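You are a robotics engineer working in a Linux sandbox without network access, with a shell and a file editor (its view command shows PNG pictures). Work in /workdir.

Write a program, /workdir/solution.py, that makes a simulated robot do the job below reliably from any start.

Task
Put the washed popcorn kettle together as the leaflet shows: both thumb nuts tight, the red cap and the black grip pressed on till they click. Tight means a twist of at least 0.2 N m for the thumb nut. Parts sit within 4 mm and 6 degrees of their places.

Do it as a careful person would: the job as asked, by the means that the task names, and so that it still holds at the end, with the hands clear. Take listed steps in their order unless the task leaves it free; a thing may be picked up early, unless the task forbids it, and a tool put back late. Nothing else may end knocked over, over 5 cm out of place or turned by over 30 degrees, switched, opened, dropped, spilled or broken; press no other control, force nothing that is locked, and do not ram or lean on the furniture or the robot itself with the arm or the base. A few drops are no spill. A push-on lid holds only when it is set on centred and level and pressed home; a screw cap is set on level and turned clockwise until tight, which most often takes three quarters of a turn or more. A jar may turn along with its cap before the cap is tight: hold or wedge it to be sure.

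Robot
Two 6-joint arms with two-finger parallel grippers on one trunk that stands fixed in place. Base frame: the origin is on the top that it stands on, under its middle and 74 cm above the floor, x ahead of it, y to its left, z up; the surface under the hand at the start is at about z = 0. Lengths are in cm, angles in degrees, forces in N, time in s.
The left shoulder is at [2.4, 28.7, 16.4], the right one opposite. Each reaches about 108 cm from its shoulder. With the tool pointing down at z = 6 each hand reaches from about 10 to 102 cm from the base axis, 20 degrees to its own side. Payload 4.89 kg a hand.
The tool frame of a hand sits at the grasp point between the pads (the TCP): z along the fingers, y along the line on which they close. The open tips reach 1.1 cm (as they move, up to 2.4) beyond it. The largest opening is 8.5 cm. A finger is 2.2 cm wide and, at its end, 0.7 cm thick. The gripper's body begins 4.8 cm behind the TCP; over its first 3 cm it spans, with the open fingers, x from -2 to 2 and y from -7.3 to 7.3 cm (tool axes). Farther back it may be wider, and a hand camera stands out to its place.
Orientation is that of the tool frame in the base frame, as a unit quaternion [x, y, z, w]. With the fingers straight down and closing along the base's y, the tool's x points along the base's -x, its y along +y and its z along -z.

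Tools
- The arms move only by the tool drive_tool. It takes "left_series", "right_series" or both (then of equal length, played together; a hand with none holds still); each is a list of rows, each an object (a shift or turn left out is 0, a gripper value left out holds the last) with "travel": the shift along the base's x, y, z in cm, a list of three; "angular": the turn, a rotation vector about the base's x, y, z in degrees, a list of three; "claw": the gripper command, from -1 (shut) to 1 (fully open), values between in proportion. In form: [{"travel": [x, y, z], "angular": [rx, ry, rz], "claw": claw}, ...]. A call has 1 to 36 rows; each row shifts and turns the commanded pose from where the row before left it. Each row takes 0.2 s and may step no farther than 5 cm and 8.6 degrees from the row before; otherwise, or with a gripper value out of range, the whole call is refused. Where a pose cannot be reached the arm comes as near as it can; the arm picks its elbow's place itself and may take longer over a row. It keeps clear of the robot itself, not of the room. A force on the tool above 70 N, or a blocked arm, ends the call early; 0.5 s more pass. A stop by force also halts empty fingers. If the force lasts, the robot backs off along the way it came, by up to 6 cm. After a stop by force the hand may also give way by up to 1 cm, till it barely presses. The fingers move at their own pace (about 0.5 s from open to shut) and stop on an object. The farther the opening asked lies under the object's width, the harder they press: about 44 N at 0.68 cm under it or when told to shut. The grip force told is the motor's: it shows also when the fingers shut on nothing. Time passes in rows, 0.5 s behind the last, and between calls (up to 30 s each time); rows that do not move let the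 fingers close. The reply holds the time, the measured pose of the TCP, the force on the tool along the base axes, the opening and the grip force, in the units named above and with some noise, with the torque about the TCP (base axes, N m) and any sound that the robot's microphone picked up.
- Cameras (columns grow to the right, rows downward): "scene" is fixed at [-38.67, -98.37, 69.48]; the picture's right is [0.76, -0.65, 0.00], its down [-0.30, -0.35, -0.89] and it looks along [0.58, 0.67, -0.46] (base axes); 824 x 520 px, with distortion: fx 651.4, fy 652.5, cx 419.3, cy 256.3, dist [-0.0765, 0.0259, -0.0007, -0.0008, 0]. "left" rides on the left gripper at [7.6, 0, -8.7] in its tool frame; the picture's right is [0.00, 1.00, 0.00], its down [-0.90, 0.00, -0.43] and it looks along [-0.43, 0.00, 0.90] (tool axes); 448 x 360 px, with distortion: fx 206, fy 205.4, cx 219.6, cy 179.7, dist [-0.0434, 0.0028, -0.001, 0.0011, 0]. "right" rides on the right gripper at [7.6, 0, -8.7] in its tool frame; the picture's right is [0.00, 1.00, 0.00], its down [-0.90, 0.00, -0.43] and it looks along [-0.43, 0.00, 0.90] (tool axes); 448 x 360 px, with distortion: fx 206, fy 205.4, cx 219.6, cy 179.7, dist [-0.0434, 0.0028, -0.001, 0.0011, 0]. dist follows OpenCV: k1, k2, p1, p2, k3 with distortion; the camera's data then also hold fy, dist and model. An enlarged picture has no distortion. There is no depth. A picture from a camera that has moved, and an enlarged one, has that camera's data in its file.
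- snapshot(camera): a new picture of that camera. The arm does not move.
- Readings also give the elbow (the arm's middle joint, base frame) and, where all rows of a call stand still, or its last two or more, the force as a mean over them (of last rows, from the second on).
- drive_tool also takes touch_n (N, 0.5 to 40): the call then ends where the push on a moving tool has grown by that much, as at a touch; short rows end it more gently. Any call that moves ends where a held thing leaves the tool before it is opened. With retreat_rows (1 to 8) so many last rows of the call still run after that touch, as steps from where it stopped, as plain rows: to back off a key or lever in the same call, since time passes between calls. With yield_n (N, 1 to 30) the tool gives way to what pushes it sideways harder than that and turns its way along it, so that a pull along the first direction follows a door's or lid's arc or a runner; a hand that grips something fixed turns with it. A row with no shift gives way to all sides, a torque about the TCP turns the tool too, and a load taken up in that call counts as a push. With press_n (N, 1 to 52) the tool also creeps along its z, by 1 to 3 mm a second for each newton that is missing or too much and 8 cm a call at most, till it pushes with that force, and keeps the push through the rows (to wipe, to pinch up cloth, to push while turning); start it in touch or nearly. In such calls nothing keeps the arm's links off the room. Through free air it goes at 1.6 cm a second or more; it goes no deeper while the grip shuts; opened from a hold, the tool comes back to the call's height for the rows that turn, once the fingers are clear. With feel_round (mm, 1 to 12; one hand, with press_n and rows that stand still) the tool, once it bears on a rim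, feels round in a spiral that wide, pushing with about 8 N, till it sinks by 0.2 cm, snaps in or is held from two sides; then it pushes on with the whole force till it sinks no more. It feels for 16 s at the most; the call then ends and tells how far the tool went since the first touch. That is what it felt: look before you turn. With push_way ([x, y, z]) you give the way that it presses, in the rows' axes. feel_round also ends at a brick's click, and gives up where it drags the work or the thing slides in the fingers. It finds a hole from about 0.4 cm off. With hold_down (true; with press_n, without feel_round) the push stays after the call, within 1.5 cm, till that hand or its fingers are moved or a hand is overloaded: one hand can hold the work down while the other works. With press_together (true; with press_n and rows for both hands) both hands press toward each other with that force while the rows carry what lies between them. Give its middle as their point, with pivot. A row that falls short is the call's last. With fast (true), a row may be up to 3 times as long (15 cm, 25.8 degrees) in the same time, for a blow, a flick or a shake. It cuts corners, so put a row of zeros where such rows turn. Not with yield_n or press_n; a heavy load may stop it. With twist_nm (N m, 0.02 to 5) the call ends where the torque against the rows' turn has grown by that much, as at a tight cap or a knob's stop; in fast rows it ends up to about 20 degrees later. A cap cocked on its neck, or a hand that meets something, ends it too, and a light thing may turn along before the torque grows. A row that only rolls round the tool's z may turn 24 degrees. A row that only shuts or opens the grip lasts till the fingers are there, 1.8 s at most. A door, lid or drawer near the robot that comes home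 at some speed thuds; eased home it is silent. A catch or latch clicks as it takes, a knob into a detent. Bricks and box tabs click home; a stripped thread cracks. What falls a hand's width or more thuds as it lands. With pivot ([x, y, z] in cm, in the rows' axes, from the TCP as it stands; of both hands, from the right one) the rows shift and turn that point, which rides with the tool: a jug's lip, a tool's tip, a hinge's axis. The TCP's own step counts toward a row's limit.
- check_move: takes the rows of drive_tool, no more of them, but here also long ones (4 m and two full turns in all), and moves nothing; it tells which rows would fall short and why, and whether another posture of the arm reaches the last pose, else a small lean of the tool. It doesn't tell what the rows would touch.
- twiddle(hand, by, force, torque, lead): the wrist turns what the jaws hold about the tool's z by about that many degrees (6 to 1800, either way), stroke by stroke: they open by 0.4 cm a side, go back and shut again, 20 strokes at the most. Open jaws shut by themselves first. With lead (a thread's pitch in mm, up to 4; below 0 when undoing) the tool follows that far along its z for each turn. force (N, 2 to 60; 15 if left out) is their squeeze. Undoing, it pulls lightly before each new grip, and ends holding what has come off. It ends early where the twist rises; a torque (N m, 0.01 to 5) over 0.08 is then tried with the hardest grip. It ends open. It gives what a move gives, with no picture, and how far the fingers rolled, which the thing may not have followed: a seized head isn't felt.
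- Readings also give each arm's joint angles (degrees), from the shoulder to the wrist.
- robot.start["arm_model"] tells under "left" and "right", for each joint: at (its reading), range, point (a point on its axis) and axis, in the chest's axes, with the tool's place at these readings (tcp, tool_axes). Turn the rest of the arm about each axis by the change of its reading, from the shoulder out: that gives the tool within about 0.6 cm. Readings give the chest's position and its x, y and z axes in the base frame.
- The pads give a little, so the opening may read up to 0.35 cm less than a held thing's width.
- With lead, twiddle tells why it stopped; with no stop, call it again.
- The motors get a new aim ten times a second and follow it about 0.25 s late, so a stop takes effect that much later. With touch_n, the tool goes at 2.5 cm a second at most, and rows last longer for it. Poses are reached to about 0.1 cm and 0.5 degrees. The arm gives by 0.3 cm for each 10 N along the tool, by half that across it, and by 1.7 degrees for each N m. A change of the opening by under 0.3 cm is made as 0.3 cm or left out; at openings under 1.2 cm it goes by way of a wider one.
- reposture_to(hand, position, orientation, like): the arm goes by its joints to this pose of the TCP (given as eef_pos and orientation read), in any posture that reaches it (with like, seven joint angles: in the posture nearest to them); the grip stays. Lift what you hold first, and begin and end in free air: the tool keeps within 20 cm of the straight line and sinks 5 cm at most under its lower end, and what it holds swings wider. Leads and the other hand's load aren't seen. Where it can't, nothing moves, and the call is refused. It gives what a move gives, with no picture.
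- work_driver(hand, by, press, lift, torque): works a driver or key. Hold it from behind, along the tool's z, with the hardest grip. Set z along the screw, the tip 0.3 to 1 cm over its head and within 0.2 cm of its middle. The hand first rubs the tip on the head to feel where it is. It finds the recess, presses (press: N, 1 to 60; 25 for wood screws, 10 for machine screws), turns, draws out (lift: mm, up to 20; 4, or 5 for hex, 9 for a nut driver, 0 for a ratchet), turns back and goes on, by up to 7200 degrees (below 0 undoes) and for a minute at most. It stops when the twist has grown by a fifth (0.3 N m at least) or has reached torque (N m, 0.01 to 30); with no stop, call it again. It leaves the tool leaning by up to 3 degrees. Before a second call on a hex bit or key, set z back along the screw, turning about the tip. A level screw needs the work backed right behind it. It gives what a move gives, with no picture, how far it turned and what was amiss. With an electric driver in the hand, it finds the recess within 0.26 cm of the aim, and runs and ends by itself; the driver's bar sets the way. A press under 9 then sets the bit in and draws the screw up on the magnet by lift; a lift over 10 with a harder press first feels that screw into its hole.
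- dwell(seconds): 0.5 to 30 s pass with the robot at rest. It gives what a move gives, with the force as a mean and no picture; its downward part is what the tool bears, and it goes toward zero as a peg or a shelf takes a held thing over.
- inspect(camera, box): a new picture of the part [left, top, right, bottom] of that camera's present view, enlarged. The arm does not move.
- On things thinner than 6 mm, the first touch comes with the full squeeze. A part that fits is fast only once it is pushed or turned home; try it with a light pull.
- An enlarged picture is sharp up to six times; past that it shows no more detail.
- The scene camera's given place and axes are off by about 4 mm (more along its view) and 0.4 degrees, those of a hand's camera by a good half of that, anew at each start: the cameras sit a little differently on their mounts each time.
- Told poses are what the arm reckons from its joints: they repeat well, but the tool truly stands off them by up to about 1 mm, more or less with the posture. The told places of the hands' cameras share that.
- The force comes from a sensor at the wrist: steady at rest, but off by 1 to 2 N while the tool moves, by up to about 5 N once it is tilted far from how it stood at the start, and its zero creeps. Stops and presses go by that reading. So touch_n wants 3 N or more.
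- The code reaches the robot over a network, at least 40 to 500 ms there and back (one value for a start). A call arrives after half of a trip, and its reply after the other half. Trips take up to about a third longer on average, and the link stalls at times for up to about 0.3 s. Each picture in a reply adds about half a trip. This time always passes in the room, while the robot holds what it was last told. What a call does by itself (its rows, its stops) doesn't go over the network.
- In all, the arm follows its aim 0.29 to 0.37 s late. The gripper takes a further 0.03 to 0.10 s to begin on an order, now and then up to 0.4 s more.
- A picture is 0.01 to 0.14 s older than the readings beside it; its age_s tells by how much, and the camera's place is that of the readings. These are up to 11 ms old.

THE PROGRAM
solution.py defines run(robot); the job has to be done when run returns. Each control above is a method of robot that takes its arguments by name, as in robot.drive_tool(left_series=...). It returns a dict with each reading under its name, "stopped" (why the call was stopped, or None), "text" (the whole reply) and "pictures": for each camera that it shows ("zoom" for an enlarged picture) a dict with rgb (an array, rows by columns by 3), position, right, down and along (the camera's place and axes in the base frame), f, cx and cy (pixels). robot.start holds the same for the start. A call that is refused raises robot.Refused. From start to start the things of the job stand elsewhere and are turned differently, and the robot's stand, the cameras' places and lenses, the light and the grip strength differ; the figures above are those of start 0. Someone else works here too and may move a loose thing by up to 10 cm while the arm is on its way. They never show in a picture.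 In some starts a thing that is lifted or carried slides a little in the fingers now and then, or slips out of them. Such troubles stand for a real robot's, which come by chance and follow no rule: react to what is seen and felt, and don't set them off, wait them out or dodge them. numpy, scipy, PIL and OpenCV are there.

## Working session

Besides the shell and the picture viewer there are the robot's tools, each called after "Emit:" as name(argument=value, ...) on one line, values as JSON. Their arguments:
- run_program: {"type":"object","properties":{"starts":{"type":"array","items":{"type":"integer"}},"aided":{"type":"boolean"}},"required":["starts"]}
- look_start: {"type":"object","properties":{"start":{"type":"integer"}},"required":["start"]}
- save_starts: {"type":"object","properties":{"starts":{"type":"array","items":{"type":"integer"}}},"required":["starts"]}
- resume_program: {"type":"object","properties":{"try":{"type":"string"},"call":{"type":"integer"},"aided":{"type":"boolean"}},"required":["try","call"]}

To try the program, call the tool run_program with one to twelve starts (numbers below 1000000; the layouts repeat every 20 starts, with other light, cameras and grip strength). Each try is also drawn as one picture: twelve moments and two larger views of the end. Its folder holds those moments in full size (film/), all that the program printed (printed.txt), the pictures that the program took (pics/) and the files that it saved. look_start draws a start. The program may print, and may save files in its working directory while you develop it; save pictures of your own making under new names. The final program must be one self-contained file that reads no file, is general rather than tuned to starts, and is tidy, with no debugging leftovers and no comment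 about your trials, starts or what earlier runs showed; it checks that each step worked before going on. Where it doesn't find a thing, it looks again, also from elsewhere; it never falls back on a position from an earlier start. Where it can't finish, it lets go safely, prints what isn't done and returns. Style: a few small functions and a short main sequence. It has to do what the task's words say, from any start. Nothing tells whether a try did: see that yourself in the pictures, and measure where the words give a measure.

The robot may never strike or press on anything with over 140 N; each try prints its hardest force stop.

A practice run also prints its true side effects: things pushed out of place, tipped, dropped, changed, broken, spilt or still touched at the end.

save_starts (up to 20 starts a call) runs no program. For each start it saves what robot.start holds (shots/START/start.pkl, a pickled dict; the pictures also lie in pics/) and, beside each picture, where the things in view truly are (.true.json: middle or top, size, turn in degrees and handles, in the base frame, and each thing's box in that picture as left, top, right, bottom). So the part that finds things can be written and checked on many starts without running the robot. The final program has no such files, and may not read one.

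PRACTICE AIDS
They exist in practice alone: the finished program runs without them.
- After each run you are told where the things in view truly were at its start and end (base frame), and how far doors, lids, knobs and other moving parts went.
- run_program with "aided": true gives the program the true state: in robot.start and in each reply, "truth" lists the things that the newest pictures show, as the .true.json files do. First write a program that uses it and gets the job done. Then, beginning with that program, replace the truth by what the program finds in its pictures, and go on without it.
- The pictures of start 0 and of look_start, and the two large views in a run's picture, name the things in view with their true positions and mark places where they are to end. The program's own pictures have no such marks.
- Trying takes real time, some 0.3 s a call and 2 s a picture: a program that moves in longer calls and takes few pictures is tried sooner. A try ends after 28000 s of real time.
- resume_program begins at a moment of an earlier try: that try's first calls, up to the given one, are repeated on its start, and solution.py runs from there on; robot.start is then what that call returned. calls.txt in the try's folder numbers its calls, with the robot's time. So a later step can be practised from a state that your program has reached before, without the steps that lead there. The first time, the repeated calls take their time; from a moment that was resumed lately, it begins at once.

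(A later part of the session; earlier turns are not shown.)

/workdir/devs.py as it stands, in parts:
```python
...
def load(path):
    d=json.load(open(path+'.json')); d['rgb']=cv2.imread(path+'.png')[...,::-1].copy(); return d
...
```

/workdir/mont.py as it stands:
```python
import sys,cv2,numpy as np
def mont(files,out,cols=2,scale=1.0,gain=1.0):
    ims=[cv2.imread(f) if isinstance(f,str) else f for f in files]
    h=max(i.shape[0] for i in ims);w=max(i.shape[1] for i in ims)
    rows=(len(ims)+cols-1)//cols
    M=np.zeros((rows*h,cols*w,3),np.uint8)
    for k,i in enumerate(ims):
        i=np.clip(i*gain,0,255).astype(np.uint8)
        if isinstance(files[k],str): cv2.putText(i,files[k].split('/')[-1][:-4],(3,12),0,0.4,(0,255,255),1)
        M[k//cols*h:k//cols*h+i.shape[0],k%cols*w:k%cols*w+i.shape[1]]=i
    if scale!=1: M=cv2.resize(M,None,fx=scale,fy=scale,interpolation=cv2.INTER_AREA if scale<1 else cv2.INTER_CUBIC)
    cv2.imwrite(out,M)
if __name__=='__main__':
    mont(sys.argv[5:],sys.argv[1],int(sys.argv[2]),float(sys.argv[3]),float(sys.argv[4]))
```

View /workdir/runs/024_start66/film.png

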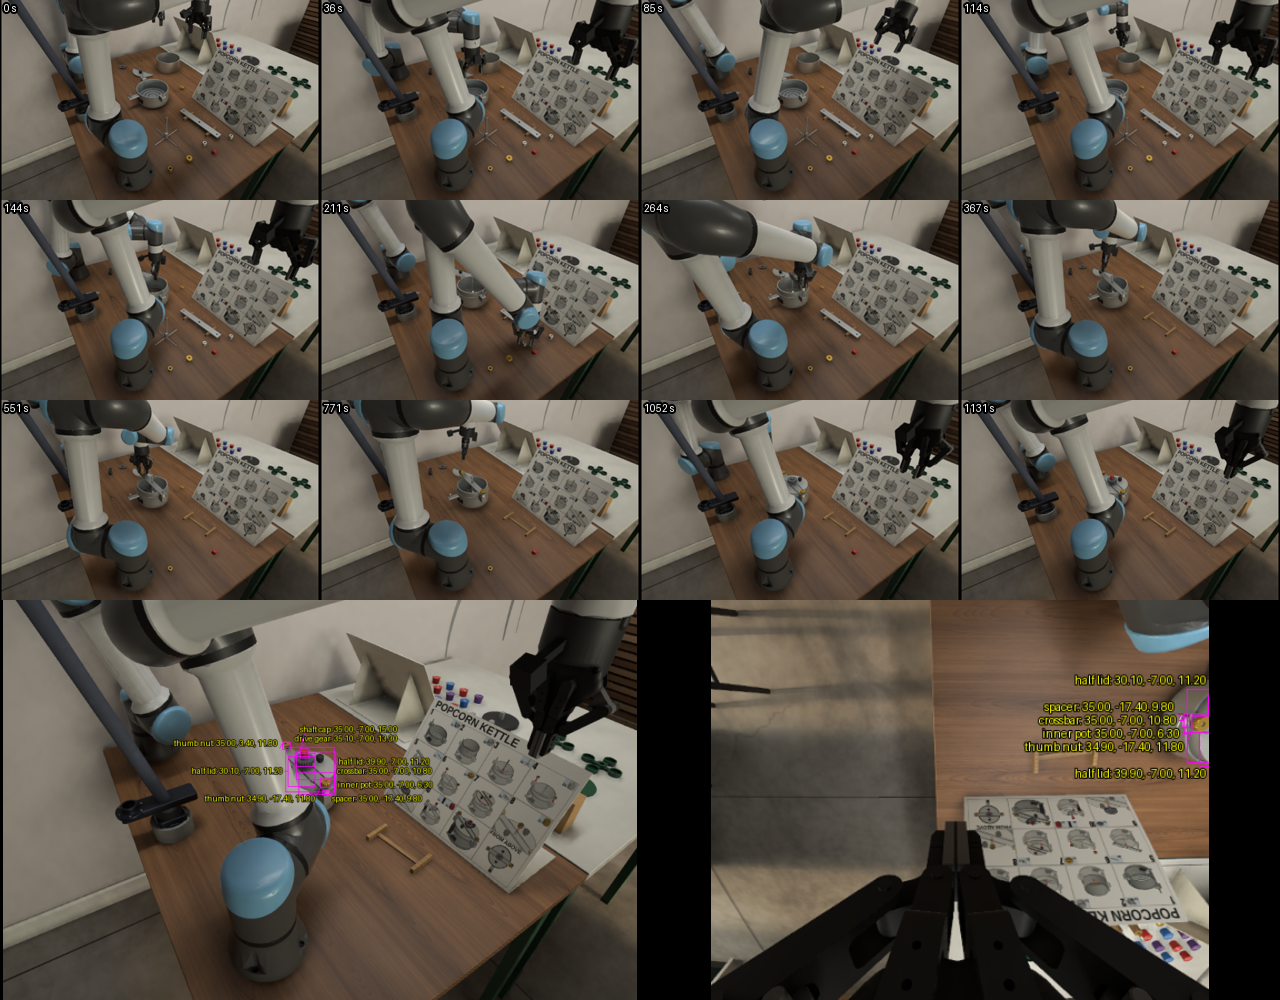

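```bash
cd /workdir; for s in 63 64 65 66 67 68; do echo "=========== $s"; grep -n "=====\|STOPPED\|SLID\|HEARD\|  ! \|>>\|twiddle\|check_move\|hop \[[^0]\|hop \[0\.[0-9]\|hop None\|^[a-zA-Z]" runs/024_start$s/printed.txt | cut -c1-170 | head -70; done
```

```text
=========== 63
2:  7   10   >> find
10: 65   72   >> find
46:100  106 ===== inner pot [57.2 24.3] real 140
52:117  129   STOPPED drive_tool stopped in row 5 (left hand): the held thing left the tool; the commanded pose is now the measured one
53:117  129   ! travel Trouble the left arm was stopped on its way
54:inner pot: the left arm was stopped on its way
55:117  129   >> put_back
56:117  129   >> find
64:139  158   SLID [-0.01  0.14 -0.09  0.41 -0.37 -0.  ] w 0.35
66:142  159   SLID [ 0.08  0.02  0.05 -0.01 -0.09  0.  ] w 0.35
76:158  180 ===== stirrer [ 23.9 -19.1] real 232
84:177  209   SLID [ 0.09  0.05 -0.01 -1.73  2.77  1.11] w 0.81
92:199  238   thread 2.3 hop [0.12 0.   0.  ]
96:205  245 ===== spacer [ 24.4 -42.8] real 318
134:spacer: it does not go onto its seat
135:273  346   >> put_back
173:spacer: it does not go onto its seat
174:346  461   >> put_back
213:spacer: it does not go onto its seat
214:412  577   >> put_back
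221:spacer: the stud is not to be seen
231:451  648   SLID [ 0.09  0.13  0.3  -3.62  2.12 -0.01] w 1.65
245:474  679   SLID [ 0.    0.1   0.08 -2.05  0.92 -0.  ] w 1.65
247:477  683   SLID [ 0.06 -0.    0.01  0.01  0.16  0.  ] w 1.65
248:spacer: it does not go onto its seat
249:477  683   >> put_back
287:spacer: it does not go onto its seat
288:557  805   >> put_back
327:spacer: it does not go onto its seat
328:630  928   >> put_back
351:682 1024   SLID [-0.01 -0.09  0.05 -2.46  1.2   0.01] w 1.65
364:spacer: it does not go onto its seat
365:702 1052   >> put_back
376:733 1120   SLID [ 0.04  0.    0.11  0.31  0.52 -0.  ] w 1.65
401:spacer: it does not go onto its seat
402:768 1170   >> put_back
405:775 1195   ! fit_on Trouble the spacer could not be fitted
406:Stopped: the spacer could not be fitted. Not done: spacer, spacer, crossbar, thumb nut, thumb nut, half lid, half lid, shaft bush, drive gear, black grip, red cap.
=========== 64
2:  7    9   >> find
13: 65   94   >> find
45: 95  140 ===== inner pot [54.2 20.7] real 179
53:113  171   SLID [ 0.06  0.1  -0.47  0.95 -0.37  0.  ] w 0.23
55:116  175   SLID [ 0.    0.08 -0.04  0.29  0.15  0.  ] w 0.26
65:133  203 ===== stirrer [ 24.2 -36.8] real 272
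74:153  238   SLID [ 0.16  0.13 -2.81  3.05 -4.61 -1.09] w 0.79
76:156  242   SLID [-0.11 -0.08 -0.12 -1.56  1.6   0.25] w 0.79
101:stirrer: it does not go onto its seat
102:203  323   >> put_back
118:243  400 ===== spacer [ 34.  -25.4] real 513
131:269  448 ===== spacer [17.8 -4.4] real 569
144:294  502 ===== crossbar [ 48.6 -36.2] real 631
154:319  545   SLID [-0.04  0.09 -0.16 -0.45  0.12 -0.15] w 3.0
156:322  548   SLID [ 0.09  0.01  0.01 -0.06  0.22 -0.04] w 3.0
166:342  579 ===== thumb nut [ 27.7 -47.4] real 729
179:383  717   twiddle 1050.0 7 [35.01, 3.4, 14.25] [0.4, 0.3, -0.3]
180:384  780   twiddle 900.0 6 [35.06, 3.39, 13.93] [0.3, 0.1, -0.2]
181:385  815   STOPPED twiddle the twist at the wrist rose to the torque asked for
182:385  815   twiddle 226.0 4 [35.05, 3.46, 13.89] [0.0, 0.3, -0.8]
184:387  818 ===== thumb nut [ 5.3 -8.8] real 1131
187:395  832   ! take Trouble it is not where it was seen
188:thumb nut: it is not where it was seen
189:395  832   >> find
205:435  963   twiddle 1050.0 7 [34.99, -17.42, 14.25] [0.5, 0.0, -0.6]
206:436 1025   twiddle 900.0 6 [34.92, -17.46, 13.98] [0.1, 0.2, -0.2]
207:437 1059   STOPPED twiddle the twist at the wrist rose to the torque asked for
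208:437 1059   twiddle 227.0 4 [34.9, -17.46, 13.87] [0.2, 0.1, -1.1]
210:439 1062 ===== half lid [40.1 23.8] real 1540
220:463 1110   SLID [ 0.07 -0.04 -0.05 -0.01 -0.29  0.12] w 2.15
228:474 1126 ===== half lid [ 7.  24.9] real 1613
234:489 1160   ! take Trouble it is not where it was seen
235:half lid: it is not where it was seen
236:489 1160   >> find
253:530 1238 ===== shaft bush [ 30.1 -61.6] real 1726
260:545 1265   STOPPED drive_tool stopped in row 5 (right hand): the held thing left the tool; the commanded pose is now the measured one
261:545 1265   ! travel Trouble the right arm was stopped on its way
262:shaft bush: the right arm was stopped on its way
263:545 1265   >> put_back
264:545 1265   >> find
279:576 1325 ===== drive gear [38.6 37. ] real 1827
286:594 1360   STOPPED drive_tool stopped in row 13 (left hand): the held thing left the tool; the commanded pose is now the measured one
287:594 1360   ! travel Trouble the left arm was stopped on its way
288:drive gear: the left arm was stopped on its way
289:594 1360   >> put_back
290:594 1360   >> find
304:630 1421 ===== black grip [27.2 18.4] real 1935
308:645 1449   ! take Trouble the fingers did not get it
309:black grip: the fingers did not get it
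313:663 1481   ! take Trouble the fingers did not get it
314:black grip: the fingers did not get it
322:684 1524   SLID [ 0.28  0.04  0.04 -0.02 -1.24 -0.  ] w 2.71
333:706 1564   HEARD snap
336:707 1567 ===== red cap [ 33.5 -38.9] real 2144
353:751 1651   HEARD snap
356:The kettle is put together.
=========== 65
2:  7   10   >> find
11: 65   72   >> find
44: 97  106 ===== inner pot [55.9  8.1] real 144
52:116  134   SLID [ 0.07  0.13 -0.55  1.15 -0.42 -0.  ] w 0.3
62:133  157 ===== stirrer [ 22.1 -41.3] real 214
77:165  205 ===== spacer [ 45.8 -46.5] real 274
84:180  229   SLID [-0.03 -0.04 -0.06 -0.14  0.23 -0.01] w 1.81
92:191  243 ===== spacer [ 20.8 -27.4] real 323
105:219  281 ===== crossbar [ 40.4 -30.1] real 370
115:243  314   SLID [-0.06 -0.03  0.06 -0.52  0.15  0.12] w 3.0
125:260  335 ===== thumb nut [ 28.3 -27.4] real 439
128:268  346   ! take Trouble it is not where it was seen
129:thumb nut: it is not where it was seen
130:268  346   >> find
146:313  468   twiddle 1050.0 7 [30.04, 8.45, 14.15] [0.3, -0.9, -0.4]
147:314  530   twiddle 900.0 6 [30.07, 8.46, 13.78] [-0.1, -0.4, -0.6]
148:315  564   STOPPED twiddle the twist at the wrist rose to the torque asked for
149:315  564   twiddle 201.0 4 [30.08, 8.47, 13.64] [0.1, -0.4, -0.3]
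151:317  567 ===== thumb nut [ 20.1 -58.4] real 868
157:333  591   STOPPED drive_tool stopped in row 6 (right hand): the held thing left the tool; the commanded pose is now the measured one
158:333  591   ! travel Trouble the right arm was stopped on its way
159:thumb nut: the right arm was stopped on its way
160:333  591   >> put_back
161:333  591   >> find
166:346  608   >> open_spot
167:346  608   ! take Trouble no hand gets to it
168:thumb nut: no hand gets to it
170:347  608   >> open_spot
171:347  608   ! take Trouble no hand gets to it
172:thumb nut: no hand gets to it
174:348  608   >> open_spot
175:348  608   ! take Trouble no hand gets to it
176:thumb nut: no hand gets to it
178:349  608   >> open_spot
179:349  608   ! take Trouble no hand gets to it
180:thumb nut: no hand gets to it
182:350  608   >> open_spot
183:350  608   ! take Trouble no hand gets to it
184:thumb nut: no hand gets to it
186:351  608   >> open_spot
187:351  608   ! take Trouble no hand gets to it
188:thumb nut: no hand gets to it
190:352  608   >> open_spot
191:352  608   ! take Trouble no hand gets to it
192:thumb nut: no hand gets to it
194:353  608   >> open_spot
195:353  608   ! take Trouble no hand gets to it
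196:thumb nut: no hand gets to it
197:353  608   ! fit_on Trouble the thumb nut could not be fitted
198:Stopped: the thumb nut could not be fitted. Not done: thumb nut, half lid, half lid, shaft bush, drive gear, black grip, red cap.
=========== 66
2:  7   11   >> find
11: 65   71   >> find
42: 96  104 ===== inner pot [62.  17.4] real 138
49:114  128   SLID [-0.02  0.14 -0.14  0.74  0.15 -0.  ] w 0.24
59:129  148 ===== stirrer [ 26.2 -34.1] real 197
67:148  176   SLID [ 0.09  0.05 -0.14  0.26 -1.48  0.36] w 0.79
69:151  178   SLID [ 0.06  0.12 -0.17  0.86  0.06 -0.02] w 0.79
79:168  200 ===== spacer [ 37.9 -46.7] real 264
92:190  235 ===== spacer [ 50.6 -50.4] real 315
105:221  278 ===== crossbar [ 44.  -36.1] real 366
123:263  334 ===== thumb nut [ 27.4 -49. ] real 437
137:300  455   twiddle 1050.0 7 [35.04, 3.47, 14.24] [-0.2, -0.8, 1.0]
138:301  517   twiddle 900.0 6 [35.05, 3.43, 13.81] [0.4, -1.0, 0.7]
139:302  551   STOPPED twiddle the twist at the wrist rose to the torque asked for
140:302  551   twiddle 200.0 4 [35.02, 3.43, 13.72] [0.8, -0.7, 0.6]
142:304  554 ===== thumb nut [55.4 -7.7] real 853
149:322  578   SLID [ 0.08 -0.04 -0.03  0.34 -0.29  0.02] w 2.59
157:343  668   twiddle 1050.0 7 [35.0, -17.41, 14.1] [0.9, -0.5, 1.6]
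158:344  730   twiddle 900.0 6 [34.91, -17.42, 13.76] [0.7, -0.2, 1.0]
159:345  764   STOPPED twiddle the twist at the wrist rose to the torque asked for
160:345  764   twiddle 200.0 4 [34.93, -17.41, 13.67] [0.8, -0.2, 0.4]
162:347  767 ===== half lid [46.2 22.3] real 1234
171:373  808   SLID [ 0.08 -0.05 -0.04  0.15 -0.57  0.12] w 2.16
179:386  822 ===== half lid [5.2 9.7] real 1300
195:422  882 ===== shaft bush [ 18.4 -48.6] real 1365
208:448  922 ===== drive gear [35.6 35.4] real 1413
215:466  949   HEARD thud
216:466  949   STOPPED drive_tool stopped in row 11 (left hand): the held thing left the tool; the commanded pose is now the measured one
217:466  949   ! travel Trouble the left arm was stopped on its way
218:drive gear: the left arm was stopped on its way
219:466  949   >> put_back
220:466  949   >> find
234:504  998 ===== black grip [26.9 36.3] real 1507
250:543 1057   HEARD snap
253:544 1060 ===== red cap [ 38.4 -52.2] real 1613
268:583 1120   HEARD snap
271:The kettle is put together.
=========== 67
2:  7   11   >> find
13: 65   83   >> find
49: 99  123 ===== inner pot [59.  24.5] real 156
56:119  154   SLID [ 0.11  0.13 -0.1   0.53 -0.59 -0.01] w 0.33
66:136  179 ===== stirrer [ 22.8 -18.5] real 228
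73:153  205   SLID [-0.06 -0.03 -0.15 -2.12 -0.27  0.43] w 0.79
83:175  238 ===== spacer [ 35.5 -37.6] real 306
98:209  290   SLID [-0.01  0.06  0.03  0.05 -0.06  0.  ] w 1.75
117:spacer: it does not go onto its seat
118:241  339   >> put_back
156:spacer: it does not go onto its seat
157:317  467   >> put_back
195:spacer: it does not go onto its seat
196:386  586   >> put_back
234:spacer: it does not go onto its seat
235:458  709   >> put_back
273:spacer: it does not go onto its seat
274:529  830   >> put_back
312:spacer: it does not go onto its seat
313:601  953   >> put_back
351:spacer: it does not go onto its seat
352:675 1080   >> put_back
373:718 1158   SLID [-0.04 -0.04 -0.03 -0.03 -0.19  0.  ] w 1.72
375:721 1164   SLID [ 0.09  0.04  0.01 -0.12 -0.04 -0.  ] w 1.72
377:724 1170   SLID [-0.09 -0.04 -0.03  0.19 -0.02  0.  ] w 1.72
378:spacer: it does not go onto its seat
379:724 1170   >> put_back
417:spacer: it does not go onto its seat
418:796 1294   >> put_back
420:802 1309   ! fit_on Trouble the spacer could not be fitted
421:Stopped: the spacer could not be fitted. Not done: spacer, spacer, crossbar, thumb nut, thumb nut, half lid, half lid, shaft bush, drive gear, black grip, red cap.
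=========== 68
2:  7   12   >> find
13: 65   86   >> find
52:102  130 ===== inner pot [48.2 30.1] real 165
59:121  162   SLID [ 0.06 -0.07 -0.12 -0.5  -0.79 -0.  ] w 0.32
69:138  187 ===== stirrer [ 24.5 -32.4] real 234
85:172  242 ===== spacer [ 47.9 -47.3] real 299
94:194  278   SLID [-0.01 -0.01  0.19 -0.15 -0.34  0.  ] w 1.68
119:spacer: it does not go onto its seat
120:232  343   >> put_back
130:259  401   SLID [ 0.04 -0.04  0.22  0.18 -0.07  0.01] w 1.64
132:262  403   SLID [-0.05  0.03 -0.04 -0.04 -0.11  0.  ] w 1.64
151:spacer: it does not go onto its seat
152:289  446   >> put_back
161:318  504   SLID [ 0.01  0.02  0.19  0.28 -0.53  0.  ] w 1.64
175:343  544   SLID [-0.01 -0.05 -0.03  0.07 -0.14  0.  ] w 1.64
182:spacer: it does not go onto its seat
183:352  558   >> put_back
189:spacer: the stud is not to be seen
227:spacer: it does not go onto its seat
228:433  702   >> put_back
234:spacer: the stud is not to be seen
240:spacer: the stud is not to be seen
249:482  794   SLID [0.07 0.04 0.01 0.05 0.05 0.  ] w 1.64
257:496  812   SLID [-0.07 -0.01 -0.04 -0.11 -0.06 -0.  ] w 1.64
270:spacer: it does not go onto its seat
271:515  843   >> put_back
309:spacer: it does not go onto its seat
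310:588  972   >> put_back
312:594  989   ! fit_on Trouble the spacer could not be fitted
313:Stopped: the spacer could not be fitted. Not done: spacer, spacer, crossbar, thumb nut, thumb nut, half lid, half lid, shaft bush, drive gear, black grip, red cap.
```

```bash
cd /workdir; python3 mont.py /tmp/m.png 3 1 1 $(ls runs/024_start63/pics/0*_right.png | sed -n 2p) $(ls runs/024_start67/pics/0*_right.png | sed -n 2p) $(ls runs/024_start68/pics/0*_right.png | sed -n 2p) $(ls runs/024_start65/pics/*.png | tail -11 | head -3); ls runs/024_start65/pics/*.png | tail -16; sed -n '/took right lean 14\/14 hold \[-0.33/,+6p' runs/024_start65/printed.txt; tail -40 runs/024_start65/calls.txt | cut -c1-200
```

```text
runs/024_start65/pics/332_zoom.png
runs/024_start65/pics/341_zoom.png
runs/024_start65/pics/360_zoom.png
runs/024_start65/pics/364_zoom.png
runs/024_start65/pics/369_zoom.png
runs/024_start65/pics/377_right.png
runs/024_start65/pics/381_right.png
runs/024_start65/pics/382_zoom.png
runs/024_start65/pics/386_zoom.png
runs/024_start65/pics/387_zoom.png
runs/024_start65/pics/388_zoom.png
runs/024_start65/pics/389_zoom.png
runs/024_start65/pics/390_zoom.png
runs/024_start65/pics/391_zoom.png
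runs/024_start65/pics/392_zoom.png
runs/024_start65/pics/393_zoom.png
331  589   took right lean 14/14 hold [-0.33 -0.01  3.02] w 2.52
333  591   STOPPED drive_tool stopped in row 6 (right hand): the held thing left the tool; the commanded pose is now the measured one
333  591   ! travel Trouble the right arm was stopped on its way
thumb nut: the right arm was stopped on its way
333  591   >> put_back
333  591   >> find
342  602    see r thumb nut 0.76 at [ 26.76 -55.28   0.  ] yaw -0.5 d [0.26 0.21] 0.0 true-c [-6.8 -3.   3. ] yaw -87.0 tilt 0
318 568.0 s drive_tool
319 568.4 s check_move
320 571.1 s drive_tool
321 571.2 s inspect
322 572.6 s drive_tool
323 572.8 s check_move
324 579.7 s drive_tool
325 579.8 s inspect
326 580.9 s drive_tool
327 584.4 s drive_tool
328 585.5 s drive_tool
329 587.3 s drive_tool
330 587.4 s inspect
331 588.7 s drive_tool
332 589.1 s check_move
333 590.7 s drive_tool
334 592.2 s drive_tool
335 592.4 s check_move
336 597.4 s drive_tool
337 597.5 s snapshot
338 598.5 s drive_tool
339 598.7 s check_move
340 601.5 s drive_tool
341 601.6 s snapshot
342 601.8 s inspect
343 603.7 s drive_tool
344 603.9 s check_move
345 607.6 s drive_tool
346 607.7 s inspect
347 608.1 s inspect
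348 608.5 s inspect
349 608.9 s inspect
350 609.2 s inspect
351 609.6 s inspect
352 610.0 s inspect
353 610.4 s inspect
354 610.9 s check_move
355 616.8 s drive_tool
356 617.1 s check_move
357 618.0 s drive_tool
```

View /tmp/m.png

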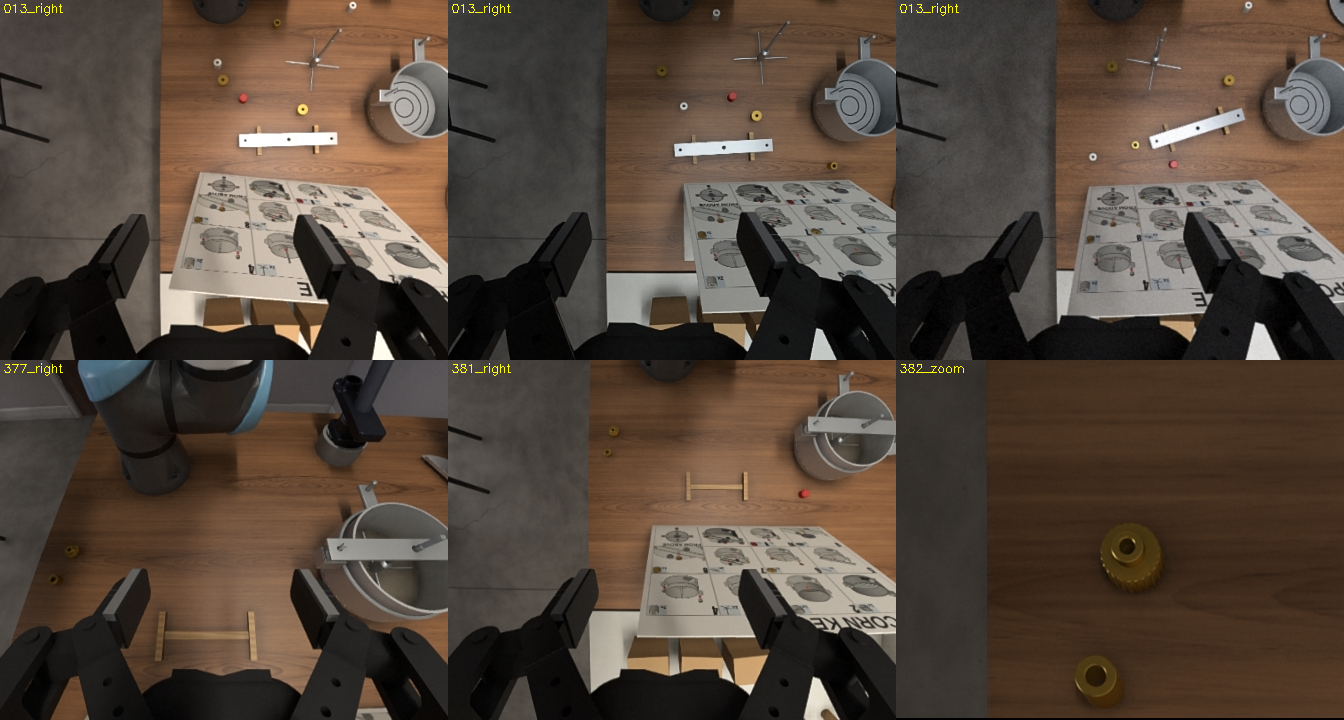

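```bash
cd /workdir; sed -n '65,117p;184,196p;228,245p;253,322p' runs/024_start64/printed.txt | cut -c1-175; sed -n 208,226p runs/024_start66/printed.txt | cut -c1-175;  sed -n 125,137p runs/024_start65/printed.txt | cut -c1-175
```

```text
133  203 ===== stirrer [ 24.2 -36.8] real 272
134  203    see l inner pot 0.99 at [35.08 -7.1   2.2 ] yaw -0.3 d [0. 0.] 0.0 true-c [0. 0. 0.] yaw 112.0 tilt 0
139  216   travel r [ 25. -35.  17.] lean 15 10s
140  216    see r stirrer 0.74 at [ 24.11 -36.91   0.  ] yaw 7.9 d [-0.1  -0.09] -0.2 true-c [-0.   0.1  0.1] yaw 8.0 tilt 0
148  230    shut 0.83 w 0.79 [-0.04 -0.14  0.    0.    0.   -0.48]
148  230    free 0.88 w 0.79 [-0.05 -0.02 -0.15 -2.42  3.51  0.26]
149  232   took right lean 14/14 hold [-2.1  -0.02  9.84] w 0.79
152  238    free 0.60 w 0.79 [-0.01 -0.03 -0.11 -0.65 -1.25 -0.74]
153  238    free 0.96 w 0.79 [-0.01 -0.05 -0.15 -2.61  1.02 -1.13]
153  238   SLID [ 0.16  0.13 -2.81  3.05 -4.61 -1.09] w 0.79
156  242    free 0.80 w 0.79 [-0.11 -0.08 -0.13 -1.57  1.6   0.22]
156  242   SLID [-0.11 -0.08 -0.12 -1.56  1.6   0.25] w 0.79
159  244    free 0.78 w 0.79 [ 0.03  0.02 -0.02 -0.09 -0.    0.01]
159  244   firm  w 0.79
165  256     sink -0.04 [35.74 -8.03 22.61] F [0.5, 0.3, -1.0] calls 1
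165  256   thread 7.9 hop [0. 0. 0.]
168  262     sink -0.02 [35.72 -8.04 17.03] F [1.0, 0.3, -0.7] calls 1
168  262   thread 2.3 hop [0. 0. 0.]
170  266     sink 1.32 [35.72 -8.03 16.17] F [-0.4, 0.5, 0.4] calls 2
170  266   lower False part-seat [0.03 0.04 0.72]
174  270    free 0.78 w 0.79 [ 0.06  0.04 -0.02  0.14 -0.25 -0.2 ]
174  270   firm  w 0.79
177  277     sink -0.00 [35.71 -8.02 22.65] F [0.3, 0.7, -1.1] calls 1
177  277   thread 7.9 hop [0. 0. 0.]
183  288     sink 0.02 [35.72 -8.01 17.07] F [0.2, 0.4, -0.7] calls 1
183  288   thread 2.3 hop [0. 0. 0.]
185  291     sink 1.22 [35.74 -7.96 16.07] F [0.7, 0.8, 1.0] calls 2
185  291   lower False part-seat [0.03 0.03 0.62]
189  296    free 0.76 w 0.79 [ 0.08  0.02 -0.04  0.19 -0.41 -0.23]
189  296   firm  w 0.79
195  307     sink -0.02 [35.68 -8.03 22.63] F [0.3, 0.1, -0.6] calls 1
195  307   thread 7.9 hop [0. 0. 0.]
200  317     sink 0.07 [35.73 -8.02 17.12] F [0.5, 0.5, -0.9] calls 1
200  317   thread 2.3 hop [0. 0. 0.]
202  320     sink 1.27 [35.74 -7.99 16.12] F [0.0, 0.4, 0.3] calls 2
202  320   lower False part-seat [0.04 0.03 0.67]
stirrer: it does not go onto its seat
203  323   >> put_back
209  339     sink 1.54 [ 25.07 -36.12  12.99] F [0.5, -0.2, -0.1] calls 4
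215  349    see r inner pot 0.95 at [35.1  -7.18  2.2 ] yaw -0.3 d [ 0.02 -0.07] -0.0 true-c [-0.   0.1  0. ] yaw 113.0 tilt 0
219  356    see r stirrer 0.74 at [ 24.7  -36.49   0.  ] yaw 5.4 d [0.48 0.33] -2.6 true-c [0.  0.1 0.1] yaw 6.0 tilt 0
225  367    shut 0.80 w 0.79 [-0.13 -0.06  0.    0.    0.   -0.3 ]
225  367    free 0.88 w 0.79 [-0.04 -0.03 -0.15 -2.43  3.69  0.1 ]
226  369   took right lean 14/14 hold [-2.1   0.02  9.75] w 0.79
229  375    free 0.66 w 0.79 [-0.01  0.02 -0.13 -0.22  0.66 -0.14]
229  375   firm  w 0.79
235  386     sink -0.01 [35.43 -7.54 19.65] F [0.3, 0.7, -1.2] calls 1
235  386   thread 7.9 hop [0. 0. 0.]
238  392     sink -0.01 [35.37 -7.48 14.05] F [-2.5, 1.9, 0.6] calls 1
238  392   thread 2.3 hop [0. 0. 0.]
240  397     sink 0.63 [35.41 -7.49 12.49] F [-0.5, 0.7, 1.2] calls 2
240  397   lower True part-seat [-0.02  0.09  0.03]
243  400    see r stirrer 0.77 at [35.1  -7.16  2.5 ] yaw 0.4 d [-0.    0.02] 0.7 true-c [0.  0.1 0.1] yaw -89.0 tilt 0
387  818 ===== thumb nut [ 5.3 -8.8] real 1131
391  827    see r stud 1.00 at [ 35.05 -17.43   0.01] yaw -0.3 d [0.06 0.03] -0.0 
395  832    see r thumb nut 0.53 at [ 5.34 -8.92  0.  ] yaw -0.5 d [-0.01 -0.11] 0.0 true-c [-0.1  0.1  0.1] yaw 55.0 tilt 0
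395  832   ! take Trouble it is not where it was seen
thumb nut: it is not where it was seen
395  832   >> find
400  840    see r thumb nut 1.00 at [ 5.38 -8.8   0.  ] yaw -0.5 d [ 0.14 -0.05] 0.0 true-c [-0.2  0.   0.1] yaw 55.0 tilt 0
400  840    see r thumb nut 0.65 at [ 6.48 -9.04  1.3 ] yaw -12.4 d [ 0.48 -0.29] -11.9 true-c [-0.5  0.1 -0.5] yaw 55.0 tilt 0
400  840    see r thumb nut 0.96 at [ 4.94 -8.7   1.5 ] yaw 179.5 d [-0.31  0.04] -0.0 true-c [ 0.3 -0.1  0. ] yaw 55.0 tilt 0
404  847    see r stud 1.00 at [ 35.06 -17.46   0.01] yaw -0.3 d [0.07 0.01] -0.0 
408  853    see r thumb nut 0.57 at [ 5.34 -8.92  0.  ] yaw -0.5 d [-0.04 -0.13] 0.0 true-c [-0.1  0.1  0.1] yaw 55.0 tilt 0
416  866    shut 0.75 w 2.61 [-0.04  0.06  0.    0.    0.    0.  ]
416  866    free 0.74 w 2.61 [-0.05  0.02 -0.13  0.92  1.99 -0.  ]
474 1126 ===== half lid [ 7.  24.9] real 1613
478 1136    see l thumb nut 0.72 at [34.99  3.28 11.1 ] yaw -0.3 d [-0.08 -0.11] 0.0 true-c [ 0.   0.1 -0. ] yaw 0.0 tilt 0
482 1147   travel r [ 36. -19.  23.] lean 9 11s
483 1147    see r thumb nut 0.77 at [ 34.92 -17.47  11.1 ] yaw -0.3 d [-0.16 -0.  ] -0.0 true-c [-0.   0.1 -0. ] yaw 2.0 tilt 0
488 1160   travel l [15. 21. 10.] lean 30 11s
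489 1160    see l half lid 0.06 at [ 7.51 23.72  0.  ] yaw -16.7 d [ 0.46 -1.15] 8.9 
489 1160   ! take Trouble it is not where it was seen
half lid: it is not where it was seen
489 1160   >> find
498 1172    see l half lid 0.93 at [10.85 21.06  0.  ] yaw -24.9 d [-0.09 -0.01] 0.4 true-c [ 1.2 -1.3 -0.3] yaw 65.0 tilt 0
502 1180    see l thumb nut 0.70 at [34.99  3.28 11.1 ] yaw -0.3 d [-0.07 -0.1 ] 0.0 true-c [ 0.   0.1 -0. ] yaw 0.0 tilt 0
506 1191   travel r [ 36. -19.  23.] lean 9 11s
507 1191    see r thumb nut 0.84 at [ 34.94 -17.44  11.1 ] yaw -0.3 d [-0.14  0.03] -0.0 true-c [-0.  0. -0.] yaw 2.0 tilt 0
512 1204   travel l [17. 20. 11.] lean 15 11s
513 1204    see l half lid 0.99 at [10.81 20.94  0.  ] yaw -25.0 d [-0.05 -0.11] -0.1 true-c [ 1.2 -1.2 -0.3] yaw 65.0 tilt 0
518 1213    shut 0.87 w 2.15 [ 0.04 -0.02  0.    0.    0.    0.04]
518 1213    free 0.88 w 2.15 [ 0.   -0.01 -0.    0.36 -0.04  0.24]
519 1215   took left lean 15/15 hold [1.67 4.12 4.73] w 2.15
530 1238 ===== shaft bush [ 30.1 -61.6] real 1726
531 1238    see l shaft 0.91 at [35.06 -7.14  2.5 ] yaw 0.3 d [-0.04  0.03] -0.1 
536 1252   travel r [ 32. -62.  10.] lean 15 11s
537 1252    see r shaft bush 0.93 at [ 30.08 -61.62   0.  ] yaw -0.5 d [0.02 0.  ] -0.0 true-c [0. 0. 0.] yaw -117.0 tilt 0
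542 1260    shut 0.88 w 1.68 [ 0.03 -0.    0.    0.    0.    0.  ]
542 1260    free 0.81 w 1.68 [ 0.   -0.01  0.03 -0.65 -0.7  -0.  ]
543 1263   took right lean 14/14 hold [-0.36  0.02  2.91] w 1.68
545 1265   STOPPED drive_tool stopped in row 5 (right hand): the held thing left the tool; the commanded pose is now the measured one
545 1265   ! travel Trouble the right arm was stopped on its way
shaft bush: the right arm was stopped on its way
545 1265   >> put_back
545 1265   >> find
550 1273    see r shaft bush 0.99 at [ 33.44 -59.82   0.  ] yaw -0.5 d [0.19 0.18] 0.0 true-c [-0.  0.  0.] yaw -116.0 tilt 0
550 1273    see r shaft bush 0.52 at [ 32.99 -60.22   0.9 ] yaw -137.9 d [-0.96 -0.21] -137.4 true-c [-0.1 -0.  -0.2] yaw -116.0 tilt 0
554 1280    see r shaft 0.90 at [35.09 -7.13  2.5 ] yaw 0.4 d [-0.    0.04] 0.0 
558 1289    see r shaft bush 0.99 at [ 33.44 -59.81   0.  ] yaw -0.5 d [-0.    0.01] -0.0 true-c [-0.  0.  0.] yaw -116.0 tilt 0
563 1298    shut 1.00 w 1.82 [ 0.03 -0.    0.    0.    0.    0.  ]
563 1298    free 0.93 w 1.82 [ 0.04  0.01 -0.08  0.24 -0.47  0.  ]
564 1300   took right lean 14/14 hold [-0.37 -0.01  2.93] w 1.82
567 1307    free 1.00 w 1.82 [ 0.    0.01  0.08  0.06 -0.32  0.  ]
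567 1307   firm  w 1.82
570 1314     sink 0.01 [35.41 -7.36 17.34] F [0.4, 0.0, 0.1] calls 1
570 1314   thread 4.0 hop [0. 0. 0.]
573 1321     sink 0.59 [35.37 -7.37 14.02] F [0.7, 0.0, 0.6] calls 3
573 1321   lower True part-seat [-0.01  0.04 -0.01]
576 1325    see r shaft bush 0.59 at [35.1  -7.06 11.1 ] yaw 0.4 d [0.   0.07] -0.0 true-c [-0.1  0.1  0. ] yaw -175.0 tilt 0
576 1325 ===== drive gear [38.6 37. ] real 1827
577 1325    see r shaft 0.94 at [35.08 -7.1   2.5 ] yaw 0.4 d [-0.02  0.06] 0.1 
582 1339   travel l [40. 35.  9.] lean 15 11s
583 1339    see l drive gear 0.90 at [38.34 37.05  0.  ] yaw 41.1 d [-0.24  0.04] -0.0 true-c [-0.  0.  0.] yaw 131.0 tilt 0
591 1353    shut 0.89 w 5.02 [-0.02  0.09  0.    0.    0.    0.06]
591 1353    free 0.89 w 5.02 [ 0.    0.   -0.    0.13 -0.08  0.01]
592 1356   took left lean 15/15 hold [-0.17  0.01  2.46] w 5.02
594 1360   STOPPED drive_tool stopped in row 13 (left hand): the held thing left the tool; the commanded pose is now the measured one
594 1360   ! travel Trouble the left arm was stopped on its way
drive gear: the left arm was stopped on its way
594 1360   >> put_back
594 1360   >> find
599 1366    see l drive gear 0.92 at [51.33  3.34  0.  ] yaw -2.6 d [0.33 0.09] -26.5 true-c [-0.   0.2  0. ] yaw 178.0 tilt 0
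603 1375    see l shaft 0.96 at [35.03 -7.14  2.5 ] yaw -0.0 d [-0.07  0.02] -0.4 
607 1381    see l drive gear 0.90 at [51.37  3.45  0.  ] yaw -2.6 d [0.04 0.11] 0.1 true-c [-0.1  0.   0. ] yaw 178.0 tilt 0
615 1395    shut 0.90 w 4.95 [-0.04  0.04  0.    0.    0.    0.37]
615 1395    free 0.91 w 4.95 [-0.02  0.02  0.03  0.16  0.03  0.04]
616 1398   took left lean 0/0 hold [ 0.01 -0.03  2.24] w 4.95
619 1402    free 0.87 w 4.95 [ 0.01  0.   -0.03  0.03 -0.01 -0.  ]
619 1402   firm  w 4.95
625 1413     sink -0.00 [35.04 -7.16 16.64] F [0.7, -0.2, -1.3] calls 1
625 1413   thread 2.6 hop [0. 0. 0.]
627 1417     sink 0.60 [35.05 -7.13 14.74] F [0.7, -0.4, 1.0] calls 2
627 1417   lower True part-seat [-0.02 -0.02  0.  ]
630 1421    see l drive gear 0.64 at [35.04 -7.17 12.5 ] yaw -15.1 d [ 0.01 -0.03] -15.1 true-c [-0.   0.1  0. ] yaw -180.0 tilt 0
630 1421 ===== black grip [27.2 18.4] real 1935
631 1421    see l peg 0.96 at [22.   -6.95  0.01] yaw -0.3 d [-0.04  0.06] 0.0 
635 1431    see l black grip 0.64 at [27.12 18.23  1.08] yaw 19.6 d [-0.04 -0.13] -0.4 true-c [-0.1  0.  -0. ] yaw 20.0 tilt 87
643 1444    shut 0.40 w 2.71 [-0.01 -0.03  0.11 -0.12 -0.   -0.01]
645 1449   ! take Trouble the fingers did not get it
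black grip: the fingers did not get it
649 1455    see l peg 0.95 at [21.96 -7.    0.01] yaw -0.3 d [-0.08  0.  ] 0.0 
653 1463    see l black grip 0.60 at [27.05 18.64  1.08] yaw 18.1 d [-0.07  0.41] -1.5 true-c [-0.1  0.1 -0. ] yaw 98.0 tilt 86
661 1477    shut 0.23 w 2.77 [-0.   -0.    0.06 -0.5   0.   -0.03]
663 1481   ! take Trouble the fingers did not get it
black grip: the fingers did not get it
667 1487    see l peg 0.93 at [21.97 -7.04  0.01] yaw -0.3 d [-0.07 -0.03] 0.0 
671 1501   travel l [17. 15.  8.] lean 41 11s
672 1501    see l black grip 0.83 at [27.03 18.6   1.08] yaw 17.7 d [-0.02 -0.03] -0.4 true-c [-0.1  0.1 -0. ] yaw 97.0 tilt 86
680 1515    shut 0.93 w 2.77 [ 0.    0.03 -0.06  0.95 -0.    0.06]
680 1515    free 0.94 w 2.77 [-0.05  0.    0.03 -0.01  1.65  0.  ]
681 1517   took left lean 41/44 hold [ 3.57 -0.11  5.55] w 2.77
684 1524    free 1.00 w 2.71 [ 0.28  0.04  0.05 -0.02 -1.24 -0.  ]
684 1524   SLID [ 0.28  0.04  0.04 -0.02 -1.24 -0.  ] w 2.71
448  922 ===== drive gear [35.6 35.4] real 1413
449  922    see r shaft 0.94 at [35.09 -6.98  2.5 ] yaw -1.1 d [ 0.07 -0.01] -0.3 
454  933   travel l [37. 34.  9.] lean 15 9s
455  933    see l drive gear 0.83 at [35.49 35.46  0.  ] yaw -50.3 d [-0.13  0.06] -0.1 true-c [-0.3  0.   0. ] yaw -50.0 tilt 0
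463  945    shut 0.86 w 4.99 [ 0.01 -0.06  0.    0.    0.   -0.03]
463  945    free 0.85 w 4.99 [-0.02  0.01  0.03  0.24  0.32  0.03]
464  946   took left lean 14/14 hold [-0.2  -0.02  2.47] w 4.99
466  949   HEARD thud
466  949   STOPPED drive_tool stopped in row 11 (left hand): the held thing left the tool; the commanded pose is now the measured one
466  949   ! travel Trouble the left arm was stopped on its way
drive gear: the left arm was stopped on its way
466  949   >> put_back
466  949   >> find
475  957    see l drive gear 0.85 at [48.4   8.45  0.  ] yaw -9.8 d [0.15 0.2 ] 21.5 true-c [-0.1  0.  -0. ] yaw -9.0 tilt 0
479  964    see l shaft 0.96 at [35.08 -6.99  2.5 ] yaw -1.7 d [ 0.06 -0.02] -0.8 
483  968    see l drive gear 0.89 at [48.37  8.44  0.  ] yaw -9.8 d [-0.03 -0.02] -0.0 true-c [-0.1  0.1  0. ] yaw -9.0 tilt 0
491  980    shut 0.82 w 4.96 [-0.02  0.02  0.    0.    0.   -0.15]
491  980    free 0.84 w 4.96 [-0.03  0.02  0.04  0.29  0.14  0.06]
492  981   took left lean 0/0 hold [ 0.06 -0.01  2.17] w 4.96
260  335 ===== thumb nut [ 28.3 -27.4] real 439
264  340    see r stud 0.98 at [30.04  8.39 -0.01] yaw -0.1 d [-0.01 -0.03] -0.0 
268  346    see r thumb nut 0.54 at [ 28.2  -27.28   0.  ] yaw -0.5 d [-0.13  0.08] 0.0 true-c [-0.  -0.   0.1] yaw -11.0 tilt 0
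268  346   ! take Trouble it is not where it was seen
thumb nut: it is not where it was seen
268  346   >> find
277  354    see r thumb nut 0.98 at [ 28.27 -27.33   0.  ] yaw -0.5 d [0.03 0.17] 0.0 true-c [-0.1  0.   0.1] yaw -11.0 tilt 0
277  354    see r thumb nut 0.44 at [ 27.3  -28.24   1.3 ] yaw -136.0 d [-1.7  -0.74] -135.5 
277  354    see r thumb nut 0.99 at [ 28.14 -27.47   1.5 ] yaw 179.5 d [-0.12  0.03] 0.0 true-c [0.1 0.2 0. ] yaw -11.0 tilt 0
281  359    see r stud 0.96 at [30.04  8.39 -0.01] yaw -0.1 d [-0.01 -0.03] -0.0 
285  365    see r thumb nut 0.56 at [ 28.25 -27.27   0.  ] yaw -0.5 d [-0.03  0.05] 0.0 true-c [-0.  -0.   0.1] yaw -11.0 tilt 0
293  375    shut 0.77 w 2.55 [-0.01 -0.06  0.    0.    0.    0.  ]
293  375    free 0.81 w 2.55 [ 0.05  0.   -0.05 -0.01 -0.63 -0.  ]
```

```bash
cd /workdir; python3 - <<'E'
import pickle,glob,numpy as np
from collections import defaultdict
R=defaultdict(list)
for s in (64,65,66):
    for r in pickle.load(open(f'runs/024_start{s}/recs.pkl','rb')):
        if r['tag']!='refine' or r['reach']<1: R[(r['kind'],r['tag'])].append(round(float(r['found']),2))
for k in sorted(R): print(k,R[k])
E
sed -n 123,141p runs/024_start66/printed.txt | cut -c1-170; sed -n 162,194p runs/024_start66/printed.txt | cut -c1-170
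```

```text
('black grip', 'free') [0.94, 1.0, 1.0, 0.93, 0.91]
('black grip', 'refine') [0.64, 0.6, 0.83, 0.58, 0.77, 0.62]
('black grip', 'shut') [0.4, 0.23, 0.93, 0.93]
('crossbar', 'free') [1.0, 0.92, 0.95, 0.95, 1.0, 0.95, 0.95, 1.0, 0.94]
('crossbar', 'refine') [1.0, 0.83, 1.0, 0.8, 1.0, 0.81]
('crossbar', 'shut') [1.0, 1.0, 1.0]
('drive gear', 'free') [0.89, 0.91, 0.87, 0.85, 0.84, 0.85]
('drive gear', 'refine') [0.9, 0.9, 0.64, 0.83, 0.89, 0.68]
('drive gear', 'shut') [0.89, 0.9, 0.86, 0.82]
('half lid', 'free') [0.91, 0.87, 0.85, 0.88, 0.93, 0.91, 0.83, 0.81, 0.99, 0.94]
('half lid', 'refine') [0.99, 0.87, 0.06, 0.99, 0.99, 0.98, 0.85, 1.0, 0.99]
('half lid', 'shut') [0.92, 0.87, 0.91, 0.99]
('inner pot', 'free') [0.97, 0.57, 0.98, 0.98, 0.93, 0.97, 0.55, 0.98, 0.98, 0.92, 0.93, 0.94]
('inner pot', 'refine') [1.0, 0.99, 0.99, 0.95, 0.98, 0.98, 0.98, 1.0, 0.98, 0.98]
('inner pot', 'shut') [0.97, 0.97, 0.91]
('peg', 'refine') [0.96, 0.95, 0.93, 0.95]
('red cap', 'free') [0.97, 0.99, 0.92, 0.97]
('red cap', 'refine') [0.99, 0.98, 0.99, 0.99]
('red cap', 'shut') [0.97, 0.91]
('shaft', 'refine') [0.98, 0.91, 0.9, 0.94, 0.96, 0.93, 1.0, 0.98, 0.83, 0.94, 0.96, 0.95]
('shaft bush', 'free') [0.81, 0.93, 1.0, 0.73, 0.78]
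('shaft bush', 'refine') [0.93, 0.99, 0.59, 0.94, 0.75]
('shaft bush', 'shut') [0.88, 1.0, 0.6]
('shell', 'refine') [1.0, 1.0, 0.99]
('spacer', 'free') [0.89, 0.94, 0.99, 0.99, 0.92, 0.92, 0.94, 0.99, 0.99, 0.87, 0.91, 0.94, 0.9]
('spacer', 'refine') [0.95, 0.73, 1.0, 0.82, 0.93, 0.7, 1.0, 0.71, 1.0, 0.71, 0.91, 0.74]
('spacer', 'shut') [0.76, 0.99, 0.85, 0.94, 0.87, 0.85]
('stirrer', 'free') [0.88, 0.6, 0.96, 0.8, 0.78, 0.78, 0.76, 0.88, 0.66, 0.74, 0.72, 0.74, 0.89, 0.89, 0.89]
('stirrer', 'refine') [0.74, 0.74, 0.77, 0.8, 0.89, 0.71, 0.71]
('stirrer', 'shut') [0.83, 0.8, 0.75, 0.71]
('stud', 'refine') [0.94, 1.0, 0.94, 0.92, 0.98, 1.0, 1.0, 0.98, 1.0, 0.94, 0.92, 0.98, 0.96, 0.94, 0.9, 0.94, 0.88, 0.9, 0.9, 0.85, 0.88, 0.88, 0.96, 0.98, 0.9, 0.96, 0.98, 0.96]
('thumb nut', 'free') [0.8, 0.64, 0.74, 0.83, 0.81, 0.71, 0.73, 0.65, 0.56, 0.65, 0.83, 0.72, 0.63]
('thumb nut', 'refine') [0.78, 0.78, 0.53, 0.57, 0.72, 0.75, 0.77, 0.72, 0.77, 0.7, 0.84, 0.54, 0.56, 0.58, 0.61, 0.69, 0.71, 0.66, 0.69, 0.72, 0.77, 0.71, 0.78]
('thumb nut', 'shut') [0.77, 0.75, 0.77, 0.69, 0.59, 0.78]
263  334 ===== thumb nut [ 27.4 -49. ] real 437
267  340    see r stud 0.98 at [35.07  3.44  0.01] yaw -0.3 d [-0.05  0.01] -0.0 
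271  348    see r thumb nut 0.69 at [ 27.31 -49.05   0.  ] yaw -0.5 d [-0.13 -0.08] 0.0 true-c [-0.   0.1  0.1] yaw 21.0 tilt 0
276  355    shut 0.59 w 2.56 [-0.01 -0.02  0.    0.    0.    0.  ]
276  355    free 0.65 w 2.56 [ 0.02  0.01 -0.09  0.03  0.58 -0.  ]
277  357   took right lean 15/15 hold [-0.35  0.01  3.01] w 2.56
280  363    free 0.56 w 2.56 [ 0.02 -0.03 -0.   -0.92  0.02 -0.01]
281  363    free 0.65 w 2.56 [-0.02 -0.03 -0.03 -0.59  0.93 -0.01]
281  363   firm  w 2.56
287  372     sink 0.07 [35.47  3.23 15.  ] F [0.2, -1.0, 0.4] calls 1
287  372   thread 0.64 hop [0. 0. 0.]
289  374     sink 0.61 [35.41  3.2  14.69] F [0.5, -0.9, 2.0] calls 2
289  374   lower True part-seat [-0.05 -0.01  0.01]
292  377    see r thumb nut 0.71 at [35.04  3.45 11.68] yaw -0.3 d [-0.03  0.01] -0.0 true-c [-0. -0. -0.] yaw -22.0 tilt 0
300  455   twiddle 1050.0 7 [35.04, 3.47, 14.24] [-0.2, -0.8, 1.0]
301  517   twiddle 900.0 6 [35.05, 3.43, 13.81] [0.4, -1.0, 0.7]
302  551   STOPPED twiddle the twist at the wrist rose to the torque asked for
302  551   twiddle 200.0 4 [35.02, 3.43, 13.72] [0.8, -0.7, 0.6]
304  554   screw_down thumb nut True
347  767 ===== half lid [46.2 22.3] real 1234
351  771    see r thumb nut 0.72 at [35.04  3.4  11.1 ] yaw -0.3 d [ 0.   -0.06] 0.0 true-c [-0.  0. -0.] yaw -47.0 tilt 0
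354  774    see r thumb nut 0.77 at [ 34.94 -17.39  11.1 ] yaw -0.3 d [-0.06 -0.02] 0.0 true-c [-0. -0. -0.] yaw -47.0 tilt 0
360  785    see l half lid 0.98 at [46.03 22.24  0.  ] yaw -153.9 d [-0.17 -0.02] 0.0 true-c [-1.4 -1.3 -0.3] yaw -64.0 tilt 0
368  795    shut 0.91 w 2.16 [-0.01  0.02  0.    0.    0.   -0.02]
368  795    free 0.91 w 2.16 [ 0.02 -0.01  0.05 -0.12  0.08  0.07]
369  796   took left lean 0/0 hold [-4.14  2.41  4.02] w 2.16
372  808   travel l [40. -7. 19.] lean 0 11s
373  808    free 0.83 w 2.16 [ 0.08 -0.05 -0.04  0.15 -0.57  0.12]
373  808   SLID [ 0.08 -0.05 -0.04  0.15 -0.57  0.12] w 2.16
376  809    free 0.81 w 2.16 [ 0.04 -0.01  0.   -0.02 -0.02 -0.03]
376  809   firm  w 2.16
381  816     sink 0.06 [39.84 -7.   13.99] F [-0.6, -0.1, -0.7] calls 1
381  816   thread 0.9 hop [0. 0. 0.]
383  819     sink 0.58 [39.8  -6.99 13.66] F [-0.2, -0.2, 0.8] calls 2
383  819   lower True part-seat [ 0.04 -0.03 -0.03]
386  822    see l half lid 0.85 at [35.09 -7.02  9.7 ] yaw 0.2 d [ 0.1  -0.02] 0.4 true-c [-0.1  0.  -0.3] yaw 90.0 tilt 0
386  822 ===== half lid [5.2 9.7] real 1300
390  831    see l thumb nut 0.71 at [35.11  3.41 11.1 ] yaw -0.3 d [ 0.07 -0.04] 0.0 true-c [-0.1 -0.  -0. ] yaw -47.0 tilt 0
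394  840   travel r [ 36. -18.  23.] lean 9 10s
395  840    see r thumb nut 0.78 at [ 34.93 -17.39  11.1 ] yaw -0.3 d [-0.07 -0.01] 0.0 true-c [-0. -0. -0.] yaw -47.0 tilt 0
400  851   travel l [ 8. 15. 10.] lean 30 10s
401  851    see l half lid 1.00 at [4.99 9.78 0.  ] yaw 109.6 d [-0.21  0.13] -0.1 true-c [-1.2  0.8 -0.3] yaw -160.0 tilt 0
409  862    shut 0.99 w 2.16 [-0.03  0.04  0.    0.    0.    0.12]
409  862    free 0.99 w 2.16 [-0.   -0.    0.06 -0.26  0.05 -0.05]
410  863   took left lean 29/29 hold [-2.32 -4.66  3.49] w 2.16
413  871    free 0.94 w 2.16 [ 0.    0.02  0.07 -0.15  0.45 -0.33]
413  871   firm  w 2.16
417  877     sink 0.00 [30.53 -6.05 14.14] F [-1.3, -0.9, 0.2] calls 1
417  877   thread 0.9 hop [0. 0. 0.]
419  880     sink 0.53 [30.5  -6.01 13.82] F [-0.9, -0.7, 1.6] calls 2
419  880   lower True part-seat [ 0.02 -0.04 -0.08]
422  882    see l half lid 0.99 at [35.07 -7.02  9.7 ] yaw 179.0 d [ 0.05 -0.03] -0.5 true-c [-0.1 -0.  -0.3] yaw -91.0 tilt 0
```

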